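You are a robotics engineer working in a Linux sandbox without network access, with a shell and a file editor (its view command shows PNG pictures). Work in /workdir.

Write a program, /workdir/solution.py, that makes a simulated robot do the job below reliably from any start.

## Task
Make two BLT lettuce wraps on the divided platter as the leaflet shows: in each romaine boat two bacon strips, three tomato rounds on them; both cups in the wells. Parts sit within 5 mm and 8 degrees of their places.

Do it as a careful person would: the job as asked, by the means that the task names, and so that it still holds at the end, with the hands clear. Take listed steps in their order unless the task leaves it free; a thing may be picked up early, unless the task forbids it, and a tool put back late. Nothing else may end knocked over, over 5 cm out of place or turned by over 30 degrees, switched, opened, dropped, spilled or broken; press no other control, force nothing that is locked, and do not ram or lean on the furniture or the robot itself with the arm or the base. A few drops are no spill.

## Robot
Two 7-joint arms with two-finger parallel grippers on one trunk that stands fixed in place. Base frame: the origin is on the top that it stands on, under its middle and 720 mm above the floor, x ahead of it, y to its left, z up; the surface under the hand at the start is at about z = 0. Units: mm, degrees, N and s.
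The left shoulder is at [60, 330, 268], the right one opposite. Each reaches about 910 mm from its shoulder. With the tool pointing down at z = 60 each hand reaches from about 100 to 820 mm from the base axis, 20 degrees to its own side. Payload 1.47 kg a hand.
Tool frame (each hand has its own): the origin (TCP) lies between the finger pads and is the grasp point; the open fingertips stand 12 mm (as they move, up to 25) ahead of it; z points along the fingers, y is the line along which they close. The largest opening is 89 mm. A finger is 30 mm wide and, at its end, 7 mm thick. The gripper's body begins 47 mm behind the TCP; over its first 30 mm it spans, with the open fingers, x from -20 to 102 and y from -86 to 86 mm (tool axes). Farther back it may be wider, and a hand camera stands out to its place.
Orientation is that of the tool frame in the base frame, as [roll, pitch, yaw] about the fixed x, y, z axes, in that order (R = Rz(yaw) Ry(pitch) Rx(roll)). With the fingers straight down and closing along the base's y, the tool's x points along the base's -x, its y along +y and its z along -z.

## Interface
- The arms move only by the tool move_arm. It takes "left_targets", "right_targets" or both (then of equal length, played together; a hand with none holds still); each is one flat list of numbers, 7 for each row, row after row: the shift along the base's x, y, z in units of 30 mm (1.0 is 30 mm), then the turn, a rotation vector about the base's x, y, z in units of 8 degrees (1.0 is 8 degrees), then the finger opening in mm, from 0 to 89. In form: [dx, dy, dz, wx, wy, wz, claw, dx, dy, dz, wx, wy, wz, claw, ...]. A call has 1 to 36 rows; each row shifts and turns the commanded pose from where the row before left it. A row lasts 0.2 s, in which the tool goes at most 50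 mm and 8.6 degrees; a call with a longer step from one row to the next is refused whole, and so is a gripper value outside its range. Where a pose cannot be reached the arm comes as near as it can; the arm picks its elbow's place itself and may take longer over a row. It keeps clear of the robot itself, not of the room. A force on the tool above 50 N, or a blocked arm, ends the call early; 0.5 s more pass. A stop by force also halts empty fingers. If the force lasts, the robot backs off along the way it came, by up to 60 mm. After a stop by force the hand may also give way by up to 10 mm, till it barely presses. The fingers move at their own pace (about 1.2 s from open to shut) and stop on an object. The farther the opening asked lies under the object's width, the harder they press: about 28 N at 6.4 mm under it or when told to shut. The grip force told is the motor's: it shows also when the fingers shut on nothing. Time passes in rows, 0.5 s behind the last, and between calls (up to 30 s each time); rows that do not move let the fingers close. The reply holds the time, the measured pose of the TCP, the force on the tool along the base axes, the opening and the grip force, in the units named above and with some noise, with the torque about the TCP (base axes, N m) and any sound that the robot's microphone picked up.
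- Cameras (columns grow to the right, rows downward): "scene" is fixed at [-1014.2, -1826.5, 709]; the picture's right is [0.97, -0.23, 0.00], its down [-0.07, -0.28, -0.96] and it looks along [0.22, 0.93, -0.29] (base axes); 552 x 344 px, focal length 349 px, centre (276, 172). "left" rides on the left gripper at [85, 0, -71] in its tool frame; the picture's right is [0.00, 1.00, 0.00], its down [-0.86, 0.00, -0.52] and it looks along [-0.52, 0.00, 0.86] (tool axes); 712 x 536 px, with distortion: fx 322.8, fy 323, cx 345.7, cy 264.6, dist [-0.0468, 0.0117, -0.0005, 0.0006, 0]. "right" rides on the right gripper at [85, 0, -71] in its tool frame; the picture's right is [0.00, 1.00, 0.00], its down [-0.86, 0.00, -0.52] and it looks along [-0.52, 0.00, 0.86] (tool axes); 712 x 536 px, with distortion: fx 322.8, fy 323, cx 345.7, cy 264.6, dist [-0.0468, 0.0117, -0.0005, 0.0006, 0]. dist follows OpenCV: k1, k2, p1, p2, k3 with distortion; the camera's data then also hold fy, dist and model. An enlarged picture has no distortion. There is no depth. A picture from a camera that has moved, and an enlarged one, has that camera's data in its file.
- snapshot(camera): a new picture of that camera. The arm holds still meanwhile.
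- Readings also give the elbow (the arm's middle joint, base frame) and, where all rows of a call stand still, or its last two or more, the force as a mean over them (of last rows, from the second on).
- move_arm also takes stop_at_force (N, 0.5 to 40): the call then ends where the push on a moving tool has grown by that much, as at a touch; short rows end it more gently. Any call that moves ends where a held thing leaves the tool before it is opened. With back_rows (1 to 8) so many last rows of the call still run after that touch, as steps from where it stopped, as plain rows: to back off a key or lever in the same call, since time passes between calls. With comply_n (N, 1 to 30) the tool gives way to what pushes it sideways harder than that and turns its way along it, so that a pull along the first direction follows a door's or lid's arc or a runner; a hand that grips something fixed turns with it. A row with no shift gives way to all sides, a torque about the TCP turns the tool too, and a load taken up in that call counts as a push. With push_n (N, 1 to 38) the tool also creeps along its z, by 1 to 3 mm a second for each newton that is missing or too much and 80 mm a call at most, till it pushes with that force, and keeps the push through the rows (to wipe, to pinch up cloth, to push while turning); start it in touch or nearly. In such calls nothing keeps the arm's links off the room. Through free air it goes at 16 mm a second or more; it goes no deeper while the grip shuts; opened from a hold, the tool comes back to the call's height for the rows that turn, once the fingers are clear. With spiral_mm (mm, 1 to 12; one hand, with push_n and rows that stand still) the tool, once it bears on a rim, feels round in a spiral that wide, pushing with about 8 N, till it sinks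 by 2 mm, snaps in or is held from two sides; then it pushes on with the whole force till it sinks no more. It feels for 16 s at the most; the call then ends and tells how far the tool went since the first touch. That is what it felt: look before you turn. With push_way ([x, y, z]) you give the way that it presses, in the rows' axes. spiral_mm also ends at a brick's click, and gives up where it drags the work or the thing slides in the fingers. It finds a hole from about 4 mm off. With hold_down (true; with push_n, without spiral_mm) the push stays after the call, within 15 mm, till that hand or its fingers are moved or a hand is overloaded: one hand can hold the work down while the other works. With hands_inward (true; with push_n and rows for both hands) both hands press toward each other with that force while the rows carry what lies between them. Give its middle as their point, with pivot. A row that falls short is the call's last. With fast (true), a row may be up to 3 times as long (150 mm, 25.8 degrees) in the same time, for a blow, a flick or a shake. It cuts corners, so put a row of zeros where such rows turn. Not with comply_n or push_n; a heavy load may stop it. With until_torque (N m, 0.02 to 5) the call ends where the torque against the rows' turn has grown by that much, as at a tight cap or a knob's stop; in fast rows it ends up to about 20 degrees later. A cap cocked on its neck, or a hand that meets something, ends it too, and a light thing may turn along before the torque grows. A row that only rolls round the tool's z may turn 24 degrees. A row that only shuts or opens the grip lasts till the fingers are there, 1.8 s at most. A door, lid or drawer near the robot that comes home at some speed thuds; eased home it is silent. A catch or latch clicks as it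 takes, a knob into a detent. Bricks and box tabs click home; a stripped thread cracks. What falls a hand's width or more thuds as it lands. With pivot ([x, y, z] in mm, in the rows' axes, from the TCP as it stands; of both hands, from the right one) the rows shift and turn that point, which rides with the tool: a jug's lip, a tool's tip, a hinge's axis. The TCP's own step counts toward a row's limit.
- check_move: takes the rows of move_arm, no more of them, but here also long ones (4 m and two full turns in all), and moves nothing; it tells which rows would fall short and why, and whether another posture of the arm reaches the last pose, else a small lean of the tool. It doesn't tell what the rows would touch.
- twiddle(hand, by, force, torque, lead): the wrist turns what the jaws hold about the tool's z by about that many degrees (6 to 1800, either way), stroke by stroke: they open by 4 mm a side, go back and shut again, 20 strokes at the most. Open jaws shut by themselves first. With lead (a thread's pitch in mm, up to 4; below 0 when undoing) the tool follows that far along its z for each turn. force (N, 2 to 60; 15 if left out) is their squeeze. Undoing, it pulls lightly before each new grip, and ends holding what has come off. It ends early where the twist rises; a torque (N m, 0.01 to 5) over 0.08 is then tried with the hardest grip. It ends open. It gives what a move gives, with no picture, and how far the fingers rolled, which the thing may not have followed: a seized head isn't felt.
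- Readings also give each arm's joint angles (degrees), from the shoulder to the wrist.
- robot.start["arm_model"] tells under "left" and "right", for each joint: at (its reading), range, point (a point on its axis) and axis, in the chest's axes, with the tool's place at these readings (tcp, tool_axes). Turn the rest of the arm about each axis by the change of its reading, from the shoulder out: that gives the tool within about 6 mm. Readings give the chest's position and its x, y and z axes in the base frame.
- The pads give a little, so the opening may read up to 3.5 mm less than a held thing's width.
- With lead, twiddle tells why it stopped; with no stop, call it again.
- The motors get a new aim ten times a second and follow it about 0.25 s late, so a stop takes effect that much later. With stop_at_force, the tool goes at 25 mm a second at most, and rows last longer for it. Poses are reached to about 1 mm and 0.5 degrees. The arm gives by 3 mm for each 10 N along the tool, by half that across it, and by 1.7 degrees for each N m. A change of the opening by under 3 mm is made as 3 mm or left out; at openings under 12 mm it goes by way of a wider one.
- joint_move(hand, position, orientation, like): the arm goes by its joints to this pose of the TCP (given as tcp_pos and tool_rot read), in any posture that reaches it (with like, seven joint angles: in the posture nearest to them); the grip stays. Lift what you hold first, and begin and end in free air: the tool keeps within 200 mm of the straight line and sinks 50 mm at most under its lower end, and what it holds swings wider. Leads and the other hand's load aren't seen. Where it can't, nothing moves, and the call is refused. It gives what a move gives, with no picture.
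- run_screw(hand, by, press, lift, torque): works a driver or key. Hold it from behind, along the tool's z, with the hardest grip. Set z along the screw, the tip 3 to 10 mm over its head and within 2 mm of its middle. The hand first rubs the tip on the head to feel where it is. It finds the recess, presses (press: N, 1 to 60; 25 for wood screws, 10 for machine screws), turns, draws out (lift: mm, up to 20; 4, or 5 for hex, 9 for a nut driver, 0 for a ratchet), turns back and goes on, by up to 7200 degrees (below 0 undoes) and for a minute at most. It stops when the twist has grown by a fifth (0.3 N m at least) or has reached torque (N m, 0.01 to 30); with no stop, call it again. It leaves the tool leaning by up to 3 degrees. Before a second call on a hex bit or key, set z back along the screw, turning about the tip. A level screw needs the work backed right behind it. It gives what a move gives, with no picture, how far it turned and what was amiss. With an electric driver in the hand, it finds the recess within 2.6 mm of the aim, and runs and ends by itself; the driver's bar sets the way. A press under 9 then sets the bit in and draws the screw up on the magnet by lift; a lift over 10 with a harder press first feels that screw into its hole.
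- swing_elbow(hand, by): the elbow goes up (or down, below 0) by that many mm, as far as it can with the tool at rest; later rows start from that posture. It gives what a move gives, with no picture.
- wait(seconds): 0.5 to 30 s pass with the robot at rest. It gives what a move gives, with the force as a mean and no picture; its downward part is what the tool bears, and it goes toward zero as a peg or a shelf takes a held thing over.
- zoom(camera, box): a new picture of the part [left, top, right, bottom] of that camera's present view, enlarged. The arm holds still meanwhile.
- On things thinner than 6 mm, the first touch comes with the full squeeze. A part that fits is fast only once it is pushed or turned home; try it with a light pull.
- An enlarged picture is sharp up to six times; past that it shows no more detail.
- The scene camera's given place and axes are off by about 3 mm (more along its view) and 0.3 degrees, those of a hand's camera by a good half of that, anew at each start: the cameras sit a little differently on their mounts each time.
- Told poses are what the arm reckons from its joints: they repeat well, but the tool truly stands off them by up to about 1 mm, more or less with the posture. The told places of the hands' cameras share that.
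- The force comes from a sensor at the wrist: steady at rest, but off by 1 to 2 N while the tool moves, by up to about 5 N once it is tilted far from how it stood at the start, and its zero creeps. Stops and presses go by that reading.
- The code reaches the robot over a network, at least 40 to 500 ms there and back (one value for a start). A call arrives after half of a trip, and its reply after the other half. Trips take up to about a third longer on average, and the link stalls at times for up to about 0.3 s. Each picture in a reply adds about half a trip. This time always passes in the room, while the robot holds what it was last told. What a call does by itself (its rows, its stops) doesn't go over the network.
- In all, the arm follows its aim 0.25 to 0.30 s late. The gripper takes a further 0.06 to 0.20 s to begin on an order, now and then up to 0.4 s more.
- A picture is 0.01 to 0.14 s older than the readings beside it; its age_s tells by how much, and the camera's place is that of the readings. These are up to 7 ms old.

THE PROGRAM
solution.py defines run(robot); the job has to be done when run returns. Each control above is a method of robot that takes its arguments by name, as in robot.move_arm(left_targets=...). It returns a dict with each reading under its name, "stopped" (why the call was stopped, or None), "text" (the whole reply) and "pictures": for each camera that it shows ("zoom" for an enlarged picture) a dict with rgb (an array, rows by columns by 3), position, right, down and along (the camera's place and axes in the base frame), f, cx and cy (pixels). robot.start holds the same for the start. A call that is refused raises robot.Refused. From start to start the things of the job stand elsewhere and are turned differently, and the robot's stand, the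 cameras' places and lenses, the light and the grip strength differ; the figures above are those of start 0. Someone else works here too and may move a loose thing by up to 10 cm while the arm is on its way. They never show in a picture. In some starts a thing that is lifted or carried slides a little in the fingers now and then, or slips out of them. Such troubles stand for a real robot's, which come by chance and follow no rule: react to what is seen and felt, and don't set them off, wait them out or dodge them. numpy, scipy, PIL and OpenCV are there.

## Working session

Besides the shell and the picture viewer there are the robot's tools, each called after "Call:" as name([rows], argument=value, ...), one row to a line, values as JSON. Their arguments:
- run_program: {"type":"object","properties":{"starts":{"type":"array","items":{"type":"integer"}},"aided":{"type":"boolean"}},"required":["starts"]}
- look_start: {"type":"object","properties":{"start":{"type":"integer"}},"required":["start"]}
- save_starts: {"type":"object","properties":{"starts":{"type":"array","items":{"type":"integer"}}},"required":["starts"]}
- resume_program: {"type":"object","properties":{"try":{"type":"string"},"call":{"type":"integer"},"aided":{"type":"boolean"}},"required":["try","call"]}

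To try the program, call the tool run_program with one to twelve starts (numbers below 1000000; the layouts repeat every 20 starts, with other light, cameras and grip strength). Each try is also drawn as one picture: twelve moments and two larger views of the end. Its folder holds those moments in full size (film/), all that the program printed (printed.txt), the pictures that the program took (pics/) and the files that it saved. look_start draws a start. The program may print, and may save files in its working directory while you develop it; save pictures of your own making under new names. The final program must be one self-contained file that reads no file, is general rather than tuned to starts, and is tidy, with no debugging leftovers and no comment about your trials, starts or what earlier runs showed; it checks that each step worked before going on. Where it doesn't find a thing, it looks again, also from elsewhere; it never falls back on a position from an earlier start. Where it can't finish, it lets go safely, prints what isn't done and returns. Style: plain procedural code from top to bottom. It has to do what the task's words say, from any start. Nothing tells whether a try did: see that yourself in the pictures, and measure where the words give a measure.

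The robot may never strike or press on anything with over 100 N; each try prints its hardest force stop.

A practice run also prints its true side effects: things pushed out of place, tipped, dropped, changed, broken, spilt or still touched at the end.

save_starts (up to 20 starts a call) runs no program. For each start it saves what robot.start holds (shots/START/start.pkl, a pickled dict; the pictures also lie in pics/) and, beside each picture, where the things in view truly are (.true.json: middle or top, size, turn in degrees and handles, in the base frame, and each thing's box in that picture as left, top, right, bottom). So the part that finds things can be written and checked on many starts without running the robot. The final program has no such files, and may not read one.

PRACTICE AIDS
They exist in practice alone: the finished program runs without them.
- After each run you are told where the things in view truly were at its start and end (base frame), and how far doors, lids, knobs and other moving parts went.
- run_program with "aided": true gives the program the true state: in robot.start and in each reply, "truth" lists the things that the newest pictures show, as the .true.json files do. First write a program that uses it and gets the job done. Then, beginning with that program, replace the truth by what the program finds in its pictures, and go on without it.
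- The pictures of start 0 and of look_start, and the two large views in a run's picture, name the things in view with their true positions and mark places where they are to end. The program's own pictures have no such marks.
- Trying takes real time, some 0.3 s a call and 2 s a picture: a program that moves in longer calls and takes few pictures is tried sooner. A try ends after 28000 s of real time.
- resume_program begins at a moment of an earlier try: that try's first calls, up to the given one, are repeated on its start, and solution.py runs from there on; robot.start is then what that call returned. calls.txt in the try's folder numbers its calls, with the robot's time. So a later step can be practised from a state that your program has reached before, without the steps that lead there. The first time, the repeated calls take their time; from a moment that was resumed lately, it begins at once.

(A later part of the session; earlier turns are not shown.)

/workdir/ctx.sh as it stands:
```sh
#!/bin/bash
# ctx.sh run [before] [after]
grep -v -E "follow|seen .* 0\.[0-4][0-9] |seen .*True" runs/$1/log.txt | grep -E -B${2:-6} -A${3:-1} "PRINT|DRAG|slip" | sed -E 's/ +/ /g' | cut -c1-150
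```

Call:
run_program(starts=[221,222,224,227,228,231,232,233,237,238])

```text
start 221: the program ran to its end; ended at 1104 s after 625 calls; force stops 0; side effects: none; picture: runs/046_start221/film.png
truly, at the start (base frame, mm): romaine boat middle [392.0, 418.0, 20.0], turned 107.0 degrees; crisp bacon strip middle [327.0, -295.0, 18.0], turned 0.0 degrees; crisp bacon strip middle [389.0, -295.0, 18.0], turned 0.0 degrees; roma tomato round middle [234.0, -235.0, 12.0], turned 95.0 degrees; roma tomato round middle [263.0, -384.0, 12.0], turned 127.0 degrees; roma tomato round middle [260.0, -456.0, 12.0], turned 145.0 degrees; romaine boat middle [388.0, 229.0, 21.0], turned 95.0 degrees; crisp bacon strip middle [327.0, -435.0, 18.0], turned 0.0 degrees; crisp bacon strip middle [389.0, -435.0, 18.0], turned 0.0 degrees; roma tomato round middle [194.0, -477.0, 12.0], turned 155.0 degrees; roma tomato round middle [199.0, -293.0, 12.0], turned -90.0 degrees; roma tomato round middle [163.0, -365.0, 11.0], turned 115.0 degrees; lettuce wrap leaflet middle [555.0, -50.0, 133.0], turned -90.0 degrees; divided platter middle [285.0, -50.0, 7.0], turned -90.0 degrees; green prep board middle [300.0, 265.0, 4.0], turned -90.0 degrees; bacon rack board middle [295.0, -365.0, 8.0], turned -90.0 degrees
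truly, at the end (base frame, mm): romaine boat middle [284.0, 45.0, 19.0], turned -88.0 degrees; crisp bacon strip middle [286.0, 61.0, 11.0], turned -88.0 degrees; crisp bacon strip middle [288.0, -130.0, 11.0], turned -90.0 degrees; roma tomato round middle [247.0, -145.0, 17.0], turned 79.0 degrees; roma tomato round middle [330.0, 47.0, 17.0], turned 126.0 degrees; roma tomato round middle [287.0, 46.0, 17.0], turned 145.0 degrees; romaine boat middle [286.0, -146.0, 19.0], turned -90.0 degrees; crisp bacon strip middle [288.0, 31.0, 11.0], turned 90.0 degrees; crisp bacon strip middle [288.0, -160.0, 11.0], turned -90.0 degrees; roma tomato round middle [245.0, 45.0, 17.0], turned 168.0 degrees; roma tomato round middle [332.0, -145.0, 17.0], turned -122.0 degrees; roma tomato round middle [289.0, -145.0, 17.0], turned 117.0 degrees; special sauce cup middle [234.0, -50.0, 23.0], turned -90.0 degrees; pickle cup middle [336.0, -50.0, 23.0], turned 138.0 degrees; divided platter middle [285.0, -50.0, 7.0], turned -90.0 degrees; lettuce wrap leaflet middle [555.0, -50.0, 133.0], turned -90.0 degrees

start 222: the program ran to its end; ended at 781 s after 544 calls; force stops 0; side effects: none; picture: runs/046_start222/film.png
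truly, at the start (base frame, mm): romaine boat middle [410.0, 376.0, 21.0], turned -70.0 degrees; crisp bacon strip middle [387.0, -290.0, 18.0], turned 1.0 degrees; crisp bacon strip middle [449.0, -290.0, 18.0], turned 1.0 degrees; roma tomato round middle [326.0, -306.0, 12.0], turned -72.0 degrees; roma tomato round middle [231.0, -452.0, 12.0], turned 77.0 degrees; roma tomato round middle [317.0, -367.0, 12.0], turned 83.0 degrees; romaine boat middle [382.0, 237.0, 21.0], turned -90.0 degrees; crisp bacon strip middle [388.0, -430.0, 18.0], turned 1.0 degrees; crisp bacon strip middle [450.0, -429.0, 18.0], turned 1.0 degrees; roma tomato round middle [329.0, -469.0, 12.0], turned -89.0 degrees; roma tomato round middle [223.0, -269.0, 11.0], turned -155.0 degrees; roma tomato round middle [215.0, -332.0, 9.0], turned -89.0 degrees; pickle cup middle [248.0, 173.0, 25.0], turned -90.0 degrees; green prep board middle [350.0, 265.0, 4.0], turned -90.0 degrees; divided platter middle [335.0, -50.0, 7.0], turned -90.0 degrees; lettuce wrap leaflet middle [609.0, -69.0, 133.0], turned -92.0 degrees
truly, at the end (base frame, mm): romaine boat middle [336.0, 46.0, 19.0], turned -91.0 degrees; crisp bacon strip middle [338.0, 61.0, 11.0], turned -90.0 degrees; crisp bacon strip middle [340.0, -131.0, 11.0], turned 90.0 degrees; roma tomato round middle [338.0, -146.0, 17.0], turned -112.0 degrees; roma tomato round middle [296.0, 47.0, 17.0], turned 36.0 degrees; roma tomato round middle [381.0, 47.0, 17.0], turned 124.0 degrees; romaine boat middle [336.0, -146.0, 19.0], turned -91.0 degrees; crisp bacon strip middle [339.0, 31.0, 11.0], turned 90.0 degrees; crisp bacon strip middle [339.0, -161.0, 11.0], turned 91.0 degrees; roma tomato round middle [338.0, 45.0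, 17.0], turned -149.0 degrees; roma tomato round middle [381.0, -145.0, 17.0], turned -161.0 degrees; roma tomato round middle [298.0, -146.0, 17.0], turned -90.0 degrees; special sauce cup middle [284.0, -50.0, 23.0], turned -98.0 degrees; pickle cup middle [387.0, -50.0, 23.0], turned -150.0 degrees; divided platter middle [335.0, -50.0, 7.0], turned -90.0 degrees; lettuce wrap leaflet middle [609.0, -69.0, 133.0], turned -92.0 degrees
tomato: the tomato isn't where it was seen
tomato: stopped in row 19 (right hand): the arm was blocked (arm near the robot's body)

start 224: the program ran to its end; ended at 880 s after 572 calls; force stops 0; side effects: none; picture: runs/046_start224/film.png
truly, at the start (base frame, mm): romaine boat middle [355.0, 377.0, 21.0], turned -87.0 degrees; crisp bacon strip middle [376.0, -287.0, 18.0], turned 1.0 degrees; crisp bacon strip middle [438.0, -286.0, 18.0], turned 1.0 degrees; roma tomato round middle [272.0, -251.0, 12.0], turned 30.0 degrees; roma tomato round middle [324.0, -361.0, 12.0], turned 151.0 degrees; roma tomato round middle [212.0, -424.0, 10.0], turned -89.0 degrees; romaine boat middle [418.0, 266.0, 21.0], turned 88.0 degrees; crisp bacon strip middle [378.0, -427.0, 18.0], turned 1.0 degrees; crisp bacon strip middle [440.0, -426.0, 18.0], turned 1.0 degrees; roma tomato round middle [319.0, -466.0, 12.0], turned -89.0 degrees; roma tomato round middle [210.0, -265.0, 10.0], turned -89.0 degrees; roma tomato round middle [203.0, -353.0, 9.0], turned 26.0 degrees; lettuce wrap leaflet middle [599.0, -48.0, 133.0], turned -86.0 degrees; green prep board middle [329.0, 282.0, 4.0], turned -87.0 degrees; divided platter middle [335.0, -50.0, 7.0], turned -90.0 degrees; bacon rack board middle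 [345.0, -358.0, 8.0], turned -89.0 degrees
truly, at the end (base frame, mm): romaine boat middle [335.0, 46.0, 19.0], turned -91.0 degrees; crisp bacon strip middle [337.0, 31.0, 11.0], turned 90.0 degrees; crisp bacon strip middle [337.0, -161.0, 11.0], turned 90.0 degrees; roma tomato round middle [294.0, 46.0, 17.0], turned 101.0 degrees; roma tomato round middle [379.0, 46.0, 17.0], turned 142.0 degrees; roma tomato round middle [381.0, -145.0, 17.0], turned -110.0 degrees; romaine boat middle [334.0, -146.0, 19.0], turned -89.0 degrees; crisp bacon strip middle [337.0, 61.0, 11.0], turned 90.0 degrees; crisp bacon strip middle [338.0, -130.0, 11.0], turned 90.0 degrees; roma tomato round middle [337.0, 45.0, 17.0], turned -148.0 degrees; roma tomato round middle [337.0, -146.0, 17.0], turned -97.0 degrees; roma tomato round middle [296.0, -145.0, 17.0], turned 15.0 degrees; special sauce cup middle [283.0, -49.0, 23.0], turned -105.0 degrees; pickle cup middle [386.0, -50.0, 23.0], turned -74.0 degrees; divided platter middle [335.0, -50.0, 7.0], turned -90.0 degrees; lettuce wrap leaflet middle [599.0, -48.0, 133.0], turned -86.0 degrees
boat: the boat isn't between the fingers

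start 227: the program ran to its end; ended at 784 s after 556 calls; force stops 0; side effects: none; picture: runs/046_start227/film.png
truly, at the start (base frame, mm): romaine boat middle [382.0, 459.0, 21.0], turned -90.0 degrees; crisp bacon strip middle [377.0, -195.0, 18.0], turned 0.0 degrees; crisp bacon strip middle [439.0, -195.0, 18.0], turned 0.0 degrees; roma tomato round middle [237.0, -372.0, 12.0], turned 99.0 degrees; roma tomato round middle [319.0, -247.0, 12.0], turned -90.0 degrees; roma tomato round middle [317.0, -301.0, 12.0], turned -90.0 degrees; romaine boat middle [382.0, 337.0, 21.0], turned -90.0 degrees; crisp bacon strip middle [377.0, -335.0, 18.0], turned 0.0 degrees; crisp bacon strip middle [439.0, -335.0, 18.0], turned 0.0 degrees; roma tomato round middle [317.0, -373.0, 12.0], turned -90.0 degrees; roma tomato round middle [226.0, -174.0, 12.0], turned 162.0 degrees; roma tomato round middle [248.0, -307.0, 12.0], turned -139.0 degrees; special sauce cup middle [248.0, 398.0, 25.0], turned -90.0 degrees; pickle cup middle [248.0, 273.0, 25.0], turned -90.0 degrees; green prep board middle [350.0, 365.0, 4.0], turned -90.0 degrees; lettuce wrap leaflet middle [599.0, -16.0, 133.0], turned -89.0 degrees
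truly, at the end (base frame, mm): romaine boat middle [337.0, 145.0, 19.0], turned -90.0 degrees; crisp bacon strip middle [339.0, 161.0, 11.0], turned -90.0 degrees; crisp bacon strip middle [338.0, -32.0, 11.0], turned -90.0 degrees; roma tomato round middle [295.0, -46.0, 17.0], turned 102.0 degrees; roma tomato round middle [381.0, 145.0, 17.0], turned -32.0 degrees; roma tomato round middle [338.0, 144.0, 17.0], turned -90.0 degrees; romaine boat middle [335.0, -47.0, 19.0], turned -90.0 degrees; crisp bacon strip middle [339.0, 131.0, 11.0], turned 90.0 degrees; crisp bacon strip middle [337.0, -62.0, 11.0], turned -91.0 degrees; roma tomato round middle [296.0, 146.0, 17.0], turned -149.0 degrees; roma tomato round middle [380.0, -47.0, 17.0], turned -147.0 degrees; roma tomato round middle [339.0, -46.0, 17.0], turned -149.0 degrees; special sauce cup middle [283.0, 51.0, 23.0], turned -164.0 degrees; pickle cup middle [386.0, 50.0, 23.0], turned -75.0 degrees; divided platter middle [335.0, 50.0, 7.0], turned -90.0 degrees; lettuce wrap leaflet middle [599.0, -16.0, 133.0], turned -89.0 degrees
sauce: the sauce isn't where it was seen

start 228: the program ran to its end; ended at 948 s after 543 calls; force stops 0; side effects: none; picture: runs/046_start228/film.png
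truly, at the start (base frame, mm): romaine boat middle [426.0, 424.0, 18.0], turned 91.0 degrees; crisp bacon strip middle [357.0, -312.0, 18.0], turned -10.0 degrees; crisp bacon strip middle [418.0, -323.0, 18.0], turned -10.0 degrees; roma tomato round middle [305.0, -264.0, 12.0], turned -100.0 degrees; roma tomato round middle [292.0, -335.0, 12.0], turned -100.0 degrees; roma tomato round middle [206.0, -459.0, 12.0], turned 169.0 degrees; romaine boat middle [382.0, 237.0, 21.0], turned -90.0 degrees; crisp bacon strip middle [333.0, -450.0, 18.0], turned -10.0 degrees; crisp bacon strip middle [394.0, -460.0, 18.0], turned -10.0 degrees; roma tomato round middle [267.0, -477.0, 12.0], turned -100.0 degrees; roma tomato round middle [229.0, -273.0, 12.0], turned 73.0 degrees; roma tomato round middle [253.0, -396.0, 12.0], turned 116.0 degrees; special sauce cup middle [248.0, 298.0, 25.0], turned -90.0 degrees; pickle cup middle [251.0, 144.0, 25.0], turned -106.0 degrees; lettuce wrap leaflet middle [591.0, -164.0, 133.0], turned -91.0 degrees; divided platter middle [335.0, -50.0, 7.0], turned -90.0 degrees
truly, at the end (base frame, mm): romaine boat middle [338.0, 44.0, 19.0], turned -91.0 degrees; crisp bacon strip middle [337.0, 29.0, 11.0], turned -91.0 degrees; crisp bacon strip middle [338.0, 59.0, 11.0], turned -90.0 degrees; roma tomato round middle [340.0, 45.0, 17.0], turned -149.0 degrees; roma tomato round middle [381.0, 45.0, 17.0], turned -108.0 degrees; roma tomato round middle [339.0, -147.0, 17.0], turned 124.0 degrees; romaine boat middle [336.0, -147.0, 19.0], turned -90.0 degrees; crisp bacon strip middle [339.0, -162.0, 11.0], turned -90.0 degrees; crisp bacon strip middle [338.0, -133.0, 11.0], turned -90.0 degrees; roma tomato round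 middle [381.0, -146.0, 17.0], turned -160.0 degrees; roma tomato round middle [296.0, -145.0, 17.0], turned 57.0 degrees; roma tomato round middle [297.0, 45.0, 17.0], turned 97.0 degrees; special sauce cup middle [284.0, -50.0, 23.0], turned -116.0 degrees; pickle cup middle [386.0, -50.0, 23.0], turned -176.0 degrees; divided platter middle [335.0, -50.0, 7.0], turned -90.0 degrees; lettuce wrap leaflet middle [591.0, -164.0, 133.0], turned -91.0 degrees
boat: the boat doesn't sit in its place

start 231: the program ran to its end; ended at 696 s after 517 calls; force stops 0; side effects: none; picture: runs/046_start231/film.png
truly, at the start (base frame, mm): romaine boat middle [321.0, 414.0, 20.0], turned -96.0 degrees; crisp bacon strip middle [377.0, -295.0, 18.0], turned 0.0 degrees; crisp bacon strip middle [439.0, -295.0, 18.0], turned 0.0 degrees; roma tomato round middle [307.0, -239.0, 12.0], turned 76.0 degrees; roma tomato round middle [288.0, -302.0, 12.0], turned -95.0 degrees; roma tomato round middle [288.0, -405.0, 12.0], turned -92.0 degrees; romaine boat middle [352.0, 235.0, 21.0], turned -88.0 degrees; crisp bacon strip middle [377.0, -435.0, 18.0], turned 0.0 degrees; crisp bacon strip middle [439.0, -435.0, 18.0], turned 0.0 degrees; roma tomato round middle [317.0, -473.0, 12.0], turned -90.0 degrees; roma tomato round middle [214.0, -299.0, 11.0], turned -16.0 degrees; roma tomato round middle [206.0, -411.0, 9.0], turned -1.0 degrees; pickle cup middle [221.0, 166.0, 25.0], turned -88.0 degrees; green prep board middle [319.0, 262.0, 4.0], turned -88.0 degrees; lettuce wrap leaflet middle [606.0, 42.0, 133.0], turned -87.0 degrees; divided platter middle [335.0, -50.0, 7.0], turned -90.0 degrees
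truly, at the end (base frame, mm): romaine boat middle [336.0, 46.0, 19.0], turned -93.0 degrees; crisp bacon strip middle [339.0, 61.0, 11.0], turned -92.0 degrees; crisp bacon strip middle [339.0, -132.0, 11.0], turned -91.0 degrees; roma tomato round middle [381.0, -147.0, 17.0], turned 146.0 degrees; roma tomato round middle [340.0, 47.0, 17.0], turned -97.0 degrees; roma tomato round middle [381.0, 46.0, 17.0], turned -92.0 degrees; romaine boat middle [335.0, -147.0, 19.0], turned -91.0 degrees; crisp bacon strip middle [338.0, 32.0, 11.0], turned -92.0 degrees; crisp bacon strip middle [338.0, -161.0, 11.0], turned -91.0 degrees; roma tomato round middle [296.0, 48.0, 17.0], turned -149.0 degrees; roma tomato round middle [295.0, -145.0, 17.0], turned -14.0 degrees; roma tomato round middle [341.0, -146.0, 17.0], turned 8.0 degrees; special sauce cup middle [283.0, -51.0, 23.0], turned -97.0 degrees; pickle cup middle [386.0, -50.0, 23.0], turned -136.0 degrees; divided platter middle [335.0, -50.0, 7.0], turned -90.0 degrees; lettuce wrap leaflet middle [606.0, 42.0, 133.0], turned -87.0 degrees

start 232: the program ran to its end; ended at 703 s after 522 calls; force stops 0; side effects: none; picture: runs/046_start232/film.png
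truly, at the start (base frame, mm): romaine boat middle [397.0, 374.0, 21.0], turned 92.0 degrees; crisp bacon strip middle [385.0, -331.0, 18.0], turned -9.0 degrees; crisp bacon strip middle [446.0, -341.0, 18.0], turned -9.0 degrees; roma tomato round middle [328.0, -265.0, 12.0], turned 3.0 degrees; roma tomato round middle [320.0, -355.0, 12.0], turned -99.0 degrees; roma tomato round middle [304.0, -478.0, 12.0], turned 146.0 degrees; romaine boat middle [441.0, 264.0, 21.0], turned -89.0 degrees; crisp bacon strip middle [362.0, -469.0, 18.0], turned -9.0 degrees; crisp bacon strip middle [423.0, -479.0, 18.0], turned -9.0 degrees; roma tomato round middle [227.0, -443.0, 12.0], turned -143.0 degrees; roma tomato round middle [259.0, -308.0, 12.0], turned -99.0 degrees; roma tomato round middle [247.0, -379.0, 12.0], turned -99.0 degrees; special sauce cup middle [248.0, 298.0, 25.0], turned -90.0 degrees; pickle cup middle [248.0, 173.0, 25.0], turned -90.0 degrees; green prep board middle [350.0, 265.0, 4.0], turned -90.0 degrees; lettuce wrap leaflet middle [615.0, -56.0, 133.0], turned -89.0 degrees
truly, at the end (base frame, mm): romaine boat middle [335.0, 45.0, 19.0], turned -90.0 degrees; crisp bacon strip middle [339.0, 60.0, 11.0], turned -90.0 degrees; crisp bacon strip middle [338.0, 30.0, 11.0], turned 90.0 degrees; roma tomato round middle [338.0, 46.0, 17.0], turned 3.0 degrees; roma tomato round middle [381.0, 46.0, 17.0], turned -101.0 degrees; roma tomato round middle [295.0, 46.0, 17.0], turned 117.0 degrees; romaine boat middle [336.0, -147.0, 19.0], turned -91.0 degrees; crisp bacon strip middle [339.0, -132.0, 11.0], turned -90.0 degrees; crisp bacon strip middle [338.0, -162.0, 11.0], turned -90.0 degrees; roma tomato round middle [381.0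, -147.0, 17.0], turned -133.0 degrees; roma tomato round middle [339.0, -146.0, 17.0], turned -109.0 degrees; roma tomato round middle [295.0, -146.0, 17.0], turned -125.0 degrees; special sauce cup middle [284.0, -50.0, 23.0], turned -115.0 degrees; pickle cup middle [386.0, -50.0, 23.0], turned -140.0 degrees; divided platter middle [335.0, -50.0, 7.0], turned -90.0 degrees; lettuce wrap leaflet middle [615.0, -56.0, 133.0], turned -89.0 degrees

start 233: the program ran to its end; ended at 711 s after 519 calls; force stops 0; side effects: none; picture: runs/046_start233/film.png
truly, at the start (base frame, mm): romaine boat middle [301.0, 417.0, 20.0], turned 104.0 degrees; crisp bacon strip middle [365.0, -300.0, 18.0], turned 0.0 degrees; crisp bacon strip middle [427.0, -299.0, 18.0], turned 0.0 degrees; roma tomato round middle [305.0, -262.0, 12.0], turned -90.0 degrees; roma tomato round middle [305.0, -334.0, 12.0], turned -90.0 degrees; roma tomato round middle [242.0, -478.0, 12.0], turned 31.0 degrees; romaine boat middle [386.0, 240.0, 21.0], turned -91.0 degrees; crisp bacon strip middle [366.0, -440.0, 18.0], turned 0.0 degrees; crisp bacon strip middle [428.0, -439.0, 18.0], turned 0.0 degrees; roma tomato round middle [306.0, -478.0, 12.0], turned -90.0 degrees; roma tomato round middle [304.0, -412.0, 12.0], turned 166.0 degrees; roma tomato round middle [207.0, -315.0, 12.0], turned -46.0 degrees; special sauce cup middle [253.0, 302.0, 25.0], turned -91.0 degrees; pickle cup middle [236.0, 202.0, 25.0], turned 127.0 degrees; divided platter middle [335.0, -50.0, 7.0], turned -90.0 degrees; lettuce wrap leaflet middle [600.0, -139.0, 133.0], turned -91.0 degrees
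truly, at the end (base frame, mm): romaine boat middle [334.0, 46.0, 19.0], turned -88.0 degrees; crisp bacon strip middle [337.0, 60.0, 11.0], turned -89.0 degrees; crisp bacon strip middle [336.0, 32.0, 11.0], turned -88.0 degrees; roma tomato round middle [337.0, 48.0, 17.0], turned -20.0 degrees; roma tomato round middle [294.0, 46.0, 17.0], turned -90.0 degrees; roma tomato round middle [339.0, -145.0, 17.0], turned 59.0 degrees; romaine boat middle [335.0, -146.0, 19.0], turned -90.0 degrees; crisp bacon strip middle [338.0, -132.0, 11.0], turned -90.0 degrees; crisp bacon strip middle [337.0, -161.0, 11.0], turned -90.0 degrees; roma tomato round middle [380.0, -146.0, 17.0], turned -140.0 degrees; roma tomato round middle [380.0, 48.0, 17.0], turned 167.0 degrees; roma tomato round middle [296.0, -145.0, 17.0], turned -47.0 degrees; special sauce cup middle [284.0, -50.0, 23.0], turned -107.0 degrees; pickle cup middle [386.0, -50.0, 23.0], turned 96.0 degrees; divided platter middle [335.0, -50.0, 7.0], turned -90.0 degrees; lettuce wrap leaflet middle [600.0, -139.0, 133.0], turned -91.0 degrees
tomato: the tomato isn't between the fingers

start 237: the program ran to its end; ended at 809 s after 555 calls; force stops 0; side effects: none; picture: runs/046_start237/film.png
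truly, at the start (base frame, mm): romaine boat middle [395.0, 360.0, 20.0], turned 121.0 degrees; crisp bacon strip middle [327.0, -345.0, 18.0], turned 0.0 degrees; crisp bacon strip middle [389.0, -345.0, 18.0], turned 0.0 degrees; roma tomato round middle [172.0, -514.0, 12.0], turned -106.0 degrees; roma tomato round middle [269.0, -415.0, 12.0], turned -27.0 degrees; romaine boat middle [332.0, 180.0, 21.0], turned -89.0 degrees; crisp bacon strip middle [327.0, -485.0, 18.0], turned 0.0 degrees; crisp bacon strip middle [389.0, -485.0, 18.0], turned 0.0 degrees; roma tomato round middle [242.0, -529.0, 12.0], turned 20.0 degrees; roma tomato round middle [258.0, -341.0, 12.0], turned -90.0 degrees; pickle cup middle [199.0, 114.0, 25.0], turned -89.0 degrees; green prep board middle [300.0, 208.0, 4.0], turned -89.0 degrees; lettuce wrap leaflet middle [560.0, -148.0, 133.0], turned -91.0 degrees; divided platter middle [285.0, -100.0, 7.0], turned -90.0 degrees; bacon rack board middle [295.0, -415.0, 8.0], turned -90.0 degrees
truly, at the end (base frame, mm): romaine boat middle [283.0, -4.0, 19.0], turned -91.0 degrees; crisp bacon strip middle [287.0, 12.0, 11.0], turned -91.0 degrees; crisp bacon strip middle [289.0, -181.0, 11.0], turned 90.0 degrees; roma tomato round middle [330.0, -196.0, 17.0], turned -26.0 degrees; roma tomato round middle [245.0, -4.0, 17.0], turned -146.0 degrees; roma tomato round middle [329.0, -4.0, 17.0], turned -28.0 degrees; romaine boat middle [285.0, -196.0, 19.0], turned -91.0 degrees; crisp bacon strip middle [286.0, -18.0, 11.0], turned 90.0 degrees; crisp bacon strip middle [288.0, -211.0, 11.0], turned 90.0 degrees; roma tomato round middle [287.0, -4.0, 17.0], turned -55.0 degrees; roma tomato round middle [247.0,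 -197.0, 17.0], turned -102.0 degrees; roma tomato round middle [288.0, -197.0, 17.0], turned 101.0 degrees; special sauce cup middle [234.0, -100.0, 23.0], turned -121.0 degrees; pickle cup middle [337.0, -100.0, 23.0], turned -138.0 degrees; divided platter middle [285.0, -100.0, 7.0], turned -90.0 degrees; bacon rack board middle [295.0, -415.0, 8.0], turned -90.0 degrees

start 238: the program ran to its end; ended at 917 s after 648 calls; force stops 0; side effects: none; picture: runs/046_start238/film.png
truly, at the start (base frame, mm): romaine boat middle [408.0, 407.0, 21.0], turned -74.0 degrees; crisp bacon strip middle [329.0, -298.0, 18.0], turned 1.0 degrees; crisp bacon strip middle [391.0, -297.0, 18.0], turned 1.0 degrees; roma tomato round middle [163.0, -377.0, 10.0], turned 38.0 degrees; roma tomato round middle [253.0, -351.0, 12.0], turned 93.0 degrees; romaine boat middle [316.0, 243.0, 21.0], turned -93.0 degrees; crisp bacon strip middle [332.0, -438.0, 18.0], turned 1.0 degrees; crisp bacon strip middle [394.0, -437.0, 18.0], turned 1.0 degrees; roma tomato round middle [251.0, -465.0, 12.0], turned 33.0 degrees; roma tomato round middle [201.0, -299.0, 12.0], turned -89.0 degrees; roma tomato round middle [176.0, -452.0, 12.0], turned -163.0 degrees; special sauce cup middle [168.0, 304.0, 25.0], turned 173.0 degrees; pickle cup middle [179.0, 185.0, 25.0], turned -93.0 degrees; lettuce wrap leaflet middle [555.0, -62.0, 133.0], turned -92.0 degrees; bacon rack board middle [299.0, -369.0, 8.0], turned -89.0 degrees; green prep board middle [285.0, 272.0, 4.0], turned -93.0 degrees
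truly, at the end (base frame, mm): romaine boat middle [286.0, 46.0, 19.0], turned -92.0 degrees; crisp bacon strip middle [289.0, 60.0, 11.0], turned 89.0 degrees; crisp bacon strip middle [288.0, 31.0, 11.0], turned 89.0 degrees; roma tomato round middle [331.0, 46.0, 17.0], turned -18.0 degrees; roma tomato round middle [287.0, -147.0, 17.0], turned 34.0 degrees; roma tomato round middle [246.0, 47.0, 17.0], turned 78.0 degrees; romaine boat middle [287.0, -147.0, 19.0], turned -91.0 degrees; crisp bacon strip middle [288.0, -132.0, 11.0], turned 90.0 degrees; crisp bacon strip middle [289.0, -161.0, 11.0], turned 89.0 degrees; roma tomato round middle [287.0, 47.0, 17.0], turned 22.0 degrees; roma tomato round middle [246.0, -146.0, 17.0], turned -89.0 degrees; roma tomato round middle [331.0, -147.0, 17.0], turned -152.0 degrees; special sauce cup middle [233.0, -50.0, 23.0], turned 171.0 degrees; pickle cup middle [338.0, -50.0, 23.0], turned -120.0 degrees; divided platter middle [285.0, -50.0, 7.0], turned -90.0 degrees; lettuce wrap leaflet middle [555.0, -62.0, 133.0], turned -92.0 degrees
```

```bash
cd /workdir; cp act.py act_v5.py; cp vis.py vis_v5.py; for s in 222 224 228; do echo == $s; ./ctx.sh 046_start$s 7 2; done; grep -c "grip" runs/046_*/log.txt | tr '\n' ' '
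```

```text
== 222
 285.8 #52 seen tomato [329.1 -469.0 12.0] h-0 t1 1.00 False
 285.8 #52 seen tomato [316.5 -367.0 12.0] h-0 t3 1.00 False
 285.8 #52 seen tomato [216.9 -332.9 12.1] h0 t17 1.00 False
 285.8 #52 seen tomato [223.1 -270.1 12.1] h0 t19 1.00 False
 285.8 #52 PICK tomato [316.5 -367.0 12.0] h-0 t3 200
 290.0 #53 measured tomato [316.2 -367.1 11.5] h-1 t3 1.00
 292.9 #54 measured tomato [316.2 -367.1 11.5] h1 t2 0.06
 292.9 #54 PRINT tomato: the tomato isn't where it was seen
 297.3 #55 seen tomato [326.2 -305.7 12.1] h0 t1 1.00 False
 297.3 #55 seen tomato [347.1 -370.6 12.2] h1 t1 0.92 False
--
 493.0 #87 down False [-0.8 0.5 -0.3] [0.0 0.3 -0.1] [22 3 8 150 -0 27 30]
 498.0 #88 placed tomato (44, -96, 10) [2.0 0.4 0.0] 0.00 1.42 1.00
 500.3 #89 seen tomato [216.3 -333.3 12.1] h0 t16 1.00 False
 500.3 #89 PICK tomato [216.3 -333.3 12.1] h0 t16 170
 502.0 #89 posture right True [13 -28 -16 138 -8 69 2]
 511.5 #90 measured tomato [217.8 -333.2 14.0] h-2 t17 1.00
 514.0 #91 measured tomato [215.4 -332.3 9.3] h-1 t14 1.00
 519.5 #91 PRINT tomato: stopped in row 19 (right hand): the arm was blocked (arm near the robot's body)
 523.9 #91 posture right False [-104 25 122 125 158 -70 -142]
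 532.8 #92 seen tomato [326.3 -305.8 12.0] h0 t2 1.00 False
== 224
 94.7 #15 PICK boat [353.0 377.3 21.0] h3 t1 183.15
 98.6 #16 measured boat [352.4 377.9 20.2] h4 t1 0.88
 101.4 #17 measured boat [352.5 377.8 21.0] h4 t1 0.88
 116.3 #17 grip boat 76.50 78.80 3.90
 116.3 #18 held boat [54.6 -0.4 14.2] [1.1 -1.4] 0.79 3.90
 122.2 #19 held boat [54.6 -0.4 13.4] [-9.4 -1.3] 0.18 5.00
 124.0 #20 held boat [54.6 -0.4 13.4] [-8.8 -1.3] 0.16 4.70
 124.0 #20 PRINT boat: the boat isn't between the fingers
 143.8 #21 seen boat [336.8 118.9 20.8] h1 t5 0.91 False
 146.4 #22 seen boat [336.5 116.5 20.9] h0 t5 0.85 False
--
 489.7 #80 posture right True [-2 -27 -3 139 -2 68 -4]
 498.6 #81 measured tomato [214.0 -424.3 14.9] h-7 t19 1.00
 501.0 #82 measured tomato [211.6 -424.5 11.1] h-1 t19 1.00
 507.9 #82 ground 8.2 True
 513.3 #82 grip tomato 37.60 37.60 0.90
 513.3 #83 held tomato [1.5 0.2 21.3] [-27.2 1.4] 0.98 0.90
 513.3 #83 spot [252.0 -464.2] 56.68
 514.4 #83 slip felt [211.3 -424.8 36.5] 37.60 0.60
 518.7 #84 held tomato [1.0 0.1 22.0] [-27.2 1.2] 1.00 0.70
 530.2 #84 posture right False [67 27 -121 125 -156 -71 117]
--
 665.7 #104 posture right True [17 -29 -19 139 -10 69 4]
 675.1 #105 measured tomato [209.3 -353.8 20.1] h13 t16 0.89
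 677.3 #106 measured tomato [203.0 -353.4 9.6] h6 t13 0.97
 685.3 #106 ground 7.9 True
 690.6 #106 grip tomato 37.60 37.90 0.60
 690.6 #107 held tomato [0.1 0.9 23.1] [19.3 1.2] 1.00 0.60
 690.6 #107 spot [272.0 -366.3] 69.94
 691.6 #107 slip felt [203.4 -353.8 36.7] 37.90 0.60
 696.1 #108 held tomato [-0.2 0.7 23.6] [19.8 1.3] 1.00 1.20
 708.8 #108 posture right False [90 29 -121 126 -154 -72 137]
 716.2 #109 seen tomato [270.2 -365.8 12.0] h0 t2 1.00 False
 716.2 #109 PICK tomato [270.2 -365.8 12.0] h0 t2 190
 719.5 #110 measured tomato [270.3 -365.8 11.3] h0 t2 1.00
 722.5 #111 measured tomato [269.9 -365.9 10.4] h-0 t2 1.00
 727.4 #111 ground 8.1 True
 733.0 #111 grip tomato 37.60 36.80 1.80
 733.0 #112 held tomato [1.2 0.4 21.7] [1.3 0.0] 1.00 1.80
 736.4 #112 slip felt [275.0 -334.0 73.8] 36.40 1.50
 737.9 #113 held tomato [0.8 0.4 22.9] [4.0 -0.5] 1.00 1.50
 740.9 #114 held tomato [0.5 0.6 24.0] [7.6 -0.9] 0.93 1.70
== 228
 108.4 #17 measured boat [426.3 423.4 18.0] h-179 t8 0.88
 124.0 #17 grip boat 76.50 78.10 3.80
 124.0 #18 held boat [-55.7 1.6 14.4] [-9.6 0.9] 0.80 3.80
 133.1 #19 held boat [-56.2 1.7 15.1] [-9.9 3.4] 0.88 3.70
 137.2 #20 held boat [-56.6 1.6 15.5] [-10.0 2.5] 0.87 3.60
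 141.5 #20 down False [0.0 -0.7 -1.1] [0.0 -0.3 0.1] [76 -1 -24 159 15 14 -142]
 151.9 #21 placed boat (0, 96, 12) [-2.6 -2.2 -0.0] 0.81 1.90 0.82
 151.9 #21 PRINT boat: the boat doesn't sit in its place
 154.1 #22 seen boat [333.5 42.4 20.7] h-0 t3 0.79 False
 156.9 #23 placed boat (0, 96, 12) [-2.6 -2.2 -0.0] 0.90 1.92 0.83
--
 535.1 #80 seen tomato [227.4 -272.6 12.1] h-0 t4 1.00 False
 535.1 #80 PICK tomato [265.9 -477.0 12.0] h1 t2 240
 540.8 #81 measured tomato [267.5 -476.1 14.4] h1 t3 1.00
 544.2 #82 measured tomato [267.0 -476.7 12.7] h2 t2 1.00
 550.6 #82 ground 8.2 True
 556.8 #82 grip tomato 37.60 38.40 2.00
 556.8 #83 held tomato [-0.5 0.2 20.6] [0.8 -0.7] 0.96 2.00
 558.3 #83 slip felt [266.8 -476.3 36.4] 37.50 0.60
 564.7 #84 held tomato [-0.7 -0.0 21.7] [3.2 -1.4] 1.00 0.70
 569.0 #85 held tomato [-0.8 -0.1 21.8] [3.5 -1.8] 0.82 0.90
runs/046_start221/log.txt:20 runs/046_start222/log.txt:17 runs/046_start224/log.txt:19 runs/046_start227/log.txt:18 runs/046_start228/log.txt:18 runs/046_start231/log.txt:17 runs/046_start232/log.txt:17 runs/046_start233/log.txt:17 runs/046_start237/log.txt:19 runs/046_start238/log.txt:21 
```

```bash
cd /workdir && for s in 221 227 233 237 238; do echo == $s; ./ctx.sh 046_start$s 3 1; done; grep -h "grip" runs/046_*/log.txt | awk '{k=$4" "$5; n[k]++; if (!(k in lo) || $7<lo[k]) lo[k]=$7; if ($7>hi[k]) hi[k]=$7} END {for (k in n) print k, n[k], lo[k], hi[k]}' | sort
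```

```text
== 221
 544.6 #73 grip tomato 37.60 38.40 0.40
 544.6 #74 held tomato [-0.1 0.3 20.7] [-0.9 -0.7] 0.98 0.40
 544.6 #74 spot [250.0 -466.6] 58.07
 546.5 #74 slip felt [194.3 -476.5 36.7] 38.40 0.40
 550.7 #75 held tomato [-0.2 -0.2 22.0] [-1.6 -1.5] 1.00 0.20
--
 585.1 #78 ground 8.2 True
 591.3 #78 grip tomato 37.60 38.10 0.80
 591.3 #79 held tomato [0.4 0.3 20.7] [1.5 0.9] 0.96 0.80
 592.8 #79 slip felt [250.1 -466.8 36.6] 38.10 1.00
 600.3 #80 held tomato [0.2 0.0 21.7] [2.6 1.1] 1.00 0.40
--
 685.1 #90 ground 8.3 True
 691.3 #90 grip tomato 37.60 38.10 0.90
 691.3 #91 held tomato [0.6 -0.4 20.3] [2.5 1.0] 0.98 0.90
 692.8 #91 slip felt [266.7 -384.8 36.8] 38.10 0.40
 697.9 #92 held tomato [0.1 -0.4 20.2] [4.7 1.9] 1.00 1.20
--
 717.6 #95 seen tomato [163.0 -364.3 12.0] h-1 t16 1.00 False
 719.8 #95 posture right True [-3 -38 -2 146 -2 72 -5]
 726.9 #96 measured tomato [160.9 -364.2 9.1] h-1 t18 1.00
 737.6 #96 DRAG [48.8 -16.2 -0.0 0.0 0.0 0.0] 16.20 0.20 [0.8 -0.5 0.6] [-80 30 72 153 149 -48 -138]
 745.5 #96 dragged 15.70 [0.2 -0.4 1.2]
--
 787.6 #99 grip tomato 37.60 37.70 0.80
 787.6 #100 held tomato [0.8 -0.6 21.2] [-1.6 -0.3] 1.00 0.80
 787.6 #100 spot [264.0 -399.5] 62.62
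 789.2 #100 slip felt [204.4 -380.3 36.6] 37.70 0.70
 793.4 #101 held tomato [0.1 -0.7 21.2] [-4.3 -0.4] 1.00 0.80
== 227
 299.0 #54 ground 7.9 True
 304.2 #54 grip tomato 37.60 37.40 0.90
 304.2 #55 held tomato [0.3 0.6 20.7] [-0.5 -1.2] 0.98 0.90
 305.2 #55 slip felt [317.7 -247.4 36.4] 37.40 0.30
 310.1 #56 held tomato [-0.4 0.7 20.2] [-2.8 -2.6] 1.00 0.80
--
 336.0 #61 ground 8.1 True
 341.1 #61 grip tomato 37.60 38.10 0.80
 341.1 #62 held tomato [1.4 0.2 20.9] [-1.3 0.7] 1.00 0.80
 342.0 #62 slip felt [314.8 -301.6 36.0] 38.10 0.20
 347.4 #63 held tomato [1.0 0.2 21.8] [-3.8 0.8] 1.00 0.90
--
 503.7 #87 ground 7.8 True
 509.0 #87 grip tomato 37.60 38.10 0.60
 509.0 #88 held tomato [0.4 0.5 21.0] [1.3 -0.0] 0.89 0.60
 509.9 #88 slip felt [305.8 -306.8 37.1] 38.10 0.90
 514.1 #89 held tomato [0.2 0.6 21.9] [4.9 -0.4] 1.00 0.50
--
 735.7 #123 seen sauce [275.3 339.4 23.1] h2 t1 1.00 False
 735.7 #123 PICK sauce [275.3 339.4 23.1] h2 t1 180
 739.6 #124 measured sauce [275.1 339.4 22.9] h3 t2 0.00
 739.6 #124 PRINT sauce: the sauce isn't where it was seen
 743.4 #125 seen sauce [354.3 350.2 23.0] h11 t1 0.91 False
== 233
 449.0 #82 ground 8.1 True
 454.1 #82 grip tomato 37.60 38.50 0.90
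 454.1 #83 held tomato [-0.4 -0.1 21.3] [1.0 -0.9] 0.96 0.90
 455.1 #83 slip felt [241.7 -477.0 41.5] 40.30 1.30
 460.4 #84 held tomato [-0.4 -0.1 21.3] [1.0 -0.9] 0.00 0.10
 462.9 #85 held tomato [-0.4 -0.1 21.3] [1.0 -0.9] 0.00 0.00
 464.5 #85 PRINT tomato: the tomato isn't between the fingers
 467.2 #86 seen tomato [206.5 -314.5 12.1] h-0 t0 0.98 False
--
 484.0 #89 ground 8.0 True
 489.1 #89 grip tomato 37.60 37.70 0.80
 489.1 #90 held tomato [0.7 -0.5 21.1] [-0.9 -0.5] 1.00 0.80
 490.1 #90 slip felt [240.2 -476.7 36.5] 37.70 0.80
 494.8 #91 held tomato [0.5 -1.2 22.0] [-2.9 -1.2] 1.00 0.90
== 237
 531.5 #87 grip tomato 37.60 38.40 0.50
 531.5 #88 held tomato [1.2 0.9 20.7] [0.5 0.5] 0.96 0.50
 531.5 #88 spot [264.0 -400.7] 80.83
 532.5 #88 slip felt [193.0 -361.8 36.7] 38.40 0.30
 536.8 #89 held tomato [0.9 1.0 21.1] [-1.6 0.3] 1.00 0.40
== 238
 423.5 #73 grip tomato 37.60 38.00 0.80
 423.5 #74 held tomato [1.0 0.1 21.0] [1.2 -0.6] 0.98 0.80
 423.5 #74 spot [262.0 -407.4] 57.60
 424.3 #74 slip felt [252.9 -351.4 36.6] 38.00 1.30
 427.4 #75 held tomato [0.7 0.1 21.8] [3.5 -1.1] 1.00 0.30
--
 505.7 #85 grip tomato 37.60 37.60 0.70
 505.7 #86 held tomato [0.2 -0.2 20.6] [-0.2 -0.8] 1.00 0.70
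 505.7 #86 spot [234.0 -457.2] 58.98
 506.5 #86 slip felt [176.8 -452.0 36.2] 37.60 0.70
 509.6 #87 held tomato [-0.0 -0.5 21.5] [-1.4 -1.6] 1.00 0.80
--
 605.0 #100 seen tomato [163.6 -376.9 12.1] h0 t15 1.00 False
 606.4 #100 posture right True [10 -39 -13 146 -8 72 3]
 614.9 #101 measured tomato [160.6 -376.8 7.6] h-1 t15 1.00
 623.6 #101 DRAG [42.2 -19.1 -0.0 0.0 0.0 0.0] 16.48 0.30 [0.2 -0.1 0.9] [-86 31 72 152 148 -49 -138]
 630.4 #101 dragged 15.48 [-0.2 0.1 1.2]
bacon 26.00 40 0.50 3.10
boat 76.50 23 3.10 6.60
pickle 52.00 13 14.30 19.20
sauce 52.00 20 4.90 19.00
tomato 36.70 1 1.30 1.30
tomato 37.60 86 0.10 2.00
```

```bash
cd /workdir && grep -n -i "blocked" runs/046_start222/calls.txt | cut -c1-700; head -c 600 runs/046_start222/calls.txt; echo; grep -A12 "519.5 #91 PRINT" runs/046_start222/log.txt | cut -c1-140 | head -3; grep -E "tomato \[21[0-9]\.[0-9] -33|posture|ground" runs/046_start222/log.txt | tail -14 | cut -c1-140
```

```text
1 5.2 s move_arm
2 10.5 s move_arm
3 10.6 s snapshot
4 14.1 s move_arm
5 14.2 s snapshot
6 17.5 s move_arm
7 17.7 s snapshot
8 21.0 s move_arm
9 21.3 s snapshot
10 25.9 s move_arm
11 30.6 s move_arm
12 30.7 s snapshot
13 34.0 s move_arm
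14 34.1 s snapshot
15 37.5 s move_arm
16 37.6 s snapshot
17 38.8 s move_arm
18 41.0 s move_arm
19 41.2 s snapshot
20 43.4 s move_arm
21 44.5 s move_arm
22 44.6 s snapshot
23 46.8 s move_arm
24 46.9 s snapshot
25 48.9 s move_arm
26 52.0 s move_arm
27 54.8 s move_arm
28 56.1 s move_arm
29 58.6 s move_arm
30 61.2 s wait
31 63.1 s wait
32 63.2 s snapshot
33 64.9 s 
 519.5 #91 PRINT tomato: stopped in row 19 (right hand): the arm was blocked (arm near the robot's body)
 523.9 #91 posture right False [-104 25 122 125 158 -70 -142]
 532.8 #92 follow 1.00 0.34 [-0.0 -0.1 -0.0]
 523.9 #91 posture right False [-104 25 122 125 158 -70 -142]
 536.2 #93   seen tomato [216.0 -332.1 12.0] h-1 t16 1.00 False
 547.8 #95 ground 8.2 True
 573.5 #100   seen tomato [216.2 -332.8 12.1] h0 t17 1.00 False
 573.5 #100 PICK tomato [216.2 -332.8 12.1] h0 t17 170
 575.9 #100 posture right True [3 -28 -7 139 -4 68 -2]
 585.2 #101 measured tomato [216.4 -332.6 12.3] h-1 t16 1.00
 587.7 #102 measured tomato [214.7 -332.0 8.9] h-1 t14 1.00
 593.6 #102 ground 8.2 True
 617.6 #104 posture right False [-100 29 121 126 155 -72 -137]
 636.0 #107 ground 8.5 True
 665.2 #113 posture left False [56 -34 -37 138 -21 72 31]
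 706.0 #121 posture left True [15 -26 -3 138 -2 68 13]
 741.5 #125 posture left False [-70 27 122 126 156 -71 -111]
```

```bash
cd /workdir && grep -E "boat" runs/046_start228/log.txt | grep -v seen | cut -c1-130; grep -E "down" runs/046_start228/log.txt | head -3| cut -c1-130; grep -h "placed boat" runs/046_*/log.txt | awk '{print $7,$8,$9,$10,$11,$12}' | head -0; for s in 221 222 224 227 231 232 233 237 238; do grep -E "PICK boat|placed boat" runs/046_start$s/log.txt | head -4 | awk -v s=$s '/PICK/{y=$NF; h=$(NF-2)} /placed/{printf "%s %s yaw%d -> %s %s | ", s, h, y, $8, $9} END{print ""}'; done
```

```text
  47.5 #8 PICK boat [382.0 237.4 21.0] h0 t2 180.30
  52.0 #9 measured boat [382.0 237.5 22.0] h0 t1 0.87
  55.2 #10 measured boat [382.0 237.5 22.0] h0 t1 0.88
  71.3 #10 grip boat 76.50 78.70 4.60
  71.3 #11 held boat [56.5 0.3 15.3] [-0.4 -1.3] 0.76 4.60
  77.8 #12 held boat [56.4 0.1 17.9] [1.8 -0.5] 0.79 4.30
  82.0 #13 held boat [56.4 -0.1 18.5] [-2.4 0.1] 0.85 4.10
  92.9 #14 placed boat (0, -96, 12) [0.3 -0.5 -0.0] 0.06 1.00 0.84
  97.0 #15 PICK boat [425.1 422.4 20.1] h180 t4 179.77
 105.4 #16 measured boat [426.1 423.3 18.0] h-178 t7 0.88
 108.4 #17 measured boat [426.3 423.4 18.0] h-179 t8 0.88
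 124.0 #17 grip boat 76.50 78.10 3.80
 124.0 #18 held boat [-55.7 1.6 14.4] [-9.6 0.9] 0.80 3.80
 133.1 #19 held boat [-56.2 1.7 15.1] [-9.9 3.4] 0.88 3.70
 137.2 #20 held boat [-56.6 1.6 15.5] [-10.0 2.5] 0.87 3.60
 151.9 #21 placed boat (0, 96, 12) [-2.6 -2.2 -0.0] 0.81 1.90 0.82
 151.9 #21 PRINT boat: the boat doesn't sit in its place
 156.9 #23 placed boat (0, 96, 12) [-2.6 -2.2 -0.0] 0.90 1.92 0.83
 156.9 #23 PICK boat [333.5 42.4 20.7] h-0 t3 179.71
 160.3 #24 measured boat [333.0 43.2 18.7] h1 t1 0.88
 163.6 #25 measured boat [333.0 43.1 19.4] h1 t1 0.86
 178.3 #25 grip boat 76.50 79.00 5.00
 178.3 #26 held boat [55.0 -0.4 14.2] [1.6 -0.5] 0.74 5.00
 181.5 #27 held boat [55.0 -0.3 16.3] [-0.4 -0.1] 0.77 4.10
 192.5 #28 placed boat (0, 96, 12) [1.4 -0.4 -0.0] -1.15 1.87 0.87
 194.7 #29 placed boat (0, -96, 12) [1.0 -0.3 -0.0] 0.92 1.44 0.85
 194.7 #29 placed boat (0, 96, 12) [1.9 -0.6 -0.0] -1.64 1.68 0.78
 387.8 #58 placed boat (0, -96, 12) [1.3 -0.8 -0.0] 1.10 1.62 0.81
 387.8 #58 placed boat (0, 96, 12) [2.1 -1.9 -0.0] -2.32 2.53 0.77
 794.3 #111 placed boat (0, -96, 12) [1.2 -0.7 -0.0] 0.96 1.24 0.81
 794.3 #111 placed boat (0, 96, 12) [1.7 -1.5 -0.0] -1.93 2.28 0.78
 843.8 #119 placed boat (0, -96, 12) [1.0 -1.3 -0.0] 0.66 0.86 0.80
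 843.8 #119 placed boat (0, 96, 12) [1.6 -2.1 -0.0] -1.68 1.61 0.77
 947.6 #132 placed boat (0, -96, 12) [1.1 -0.6 -0.0] 1.35 1.82 0.80
 947.6 #132 placed boat (0, 96, 12) [1.8 -1.6 -0.0] -1.90 2.03 0.78
  86.5 #13 down False [-0.1 -0.4 -1.5] [0.1 -0.1 0.0] [66 27 -0 116 -0 38 65]
 141.5 #20 down False [0.0 -0.7 -1.1] [0.0 -0.3 0.1] [76 -1 -24 159 15 14 -142]
 186.3 #27 down True [0.9 0.2 -1.7] [-0.1 -0.2 0.6] [48 3 4 152 -0 25 51]
221 h-175 yaw5 -> [1.1 0.7 | 221 h-162 yaw-161 -> [-1.9 -1.0 | 
222 h0 yaw180 -> [0.8 0.5 | 222 h23 yaw202 -> [0.5 -0.2 | 
224 h178 yaw358 -> [-1.8 0.7 | 
227 h0 yaw180 -> [-0.8 -1.2 | 227 h-0 yaw179 -> [0.4 -0.9 | 
231 h3 yaw182 -> [1.1 -0.0 | 231 h-4 yaw175 -> [0.5 1.1 | 
232 h1 yaw180 -> [0.2 -0.6 | 232 h-179 yaw-178 -> [-0.4 0.3 | 
233 h-1 yaw179 -> [0.1 1.4 | 233 h-167 yaw-167 -> [-2.5 1.3 | 
237 h1 yaw181 -> [-0.5 -0.7 | 237 h-149 yaw-148 -> [-2.3 -0.0 | 
238 h-2 yaw178 -> [1.6 -0.9 | 
```

```bash
cd /workdir; for r in 023 024 025 026 027 028 029 030 046; do ls -d runs/${r}_* 2>/dev/null | wc -l; done | tr '\n' ' '; grep -h PRINT runs/02[3-9]_*/log.txt runs/030_*/log.txt runs/046_*/log.txt | sed -E 's/.*PRINT //' | cut -c1-70 | sort | uniq -c | sort -rn; grep -l "bacon isn't between" runs/*/log.txt
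```

```text
4 2 8 12 10 1 1 8 10      23 tomato: the arm fell short
     22 tomato: the tomato isn't between the fingers
     13 tomato: the tomato isn't where it was seen
     11 sauce: the sauce isn't where it was seen
      8 boat: the fingers have no proper hold on the boat
      8 boat: the boat doesn't sit in its place
      7 boat: the boat isn't between the fingers
      7 bacon: the fingers have no proper hold on the bacon
      6 not done: 1 of 1 places for sauce
      5 sauce: the fingers have no proper hold on the sauce
      5 not done: 1 of 1 places for pickle
      4 sauce: the sauce isn't between the fingers
      3 pickle: the pickle isn't between the fingers
      3 not done: 6 of 6 places for tomato
      2 not done: 1 of 6 places for tomato
      2 giving up: too many setbacks with the tomato
      2 boat: the boat isn't where it was seen
      2 boat: a finger met the boat or its neighbour
      2 bacon: the bacon isn't between the fingers
      2 a tomato has left its place
      1 tomato: stopped in row 19 (right hand): the arm was blocked (arm near 
      1 tomato: stopped in row 10 (right hand): the arm was blocked (arm near 
      1 tomato: a finger met the tomato or its neighbour
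      1 not done: 4 of 4 places for bacon
      1 not done: 3 of 4 places for bacon
      1 not done: 2 of 2 places for boat
      1 not done: 1 of 4 places for bacon
      1 giving up: too many setbacks with the sauce
      1 giving up: too many setbacks with the boat
      1 giving up: too many setbacks with the bacon
      1 giving up: the platter isn't to be seen
      1 boat: the arm fell short
      1 bacon: the bacon doesn't sit in its place
runs/019_start46/log.txt
runs/027_start215/log.txt
```

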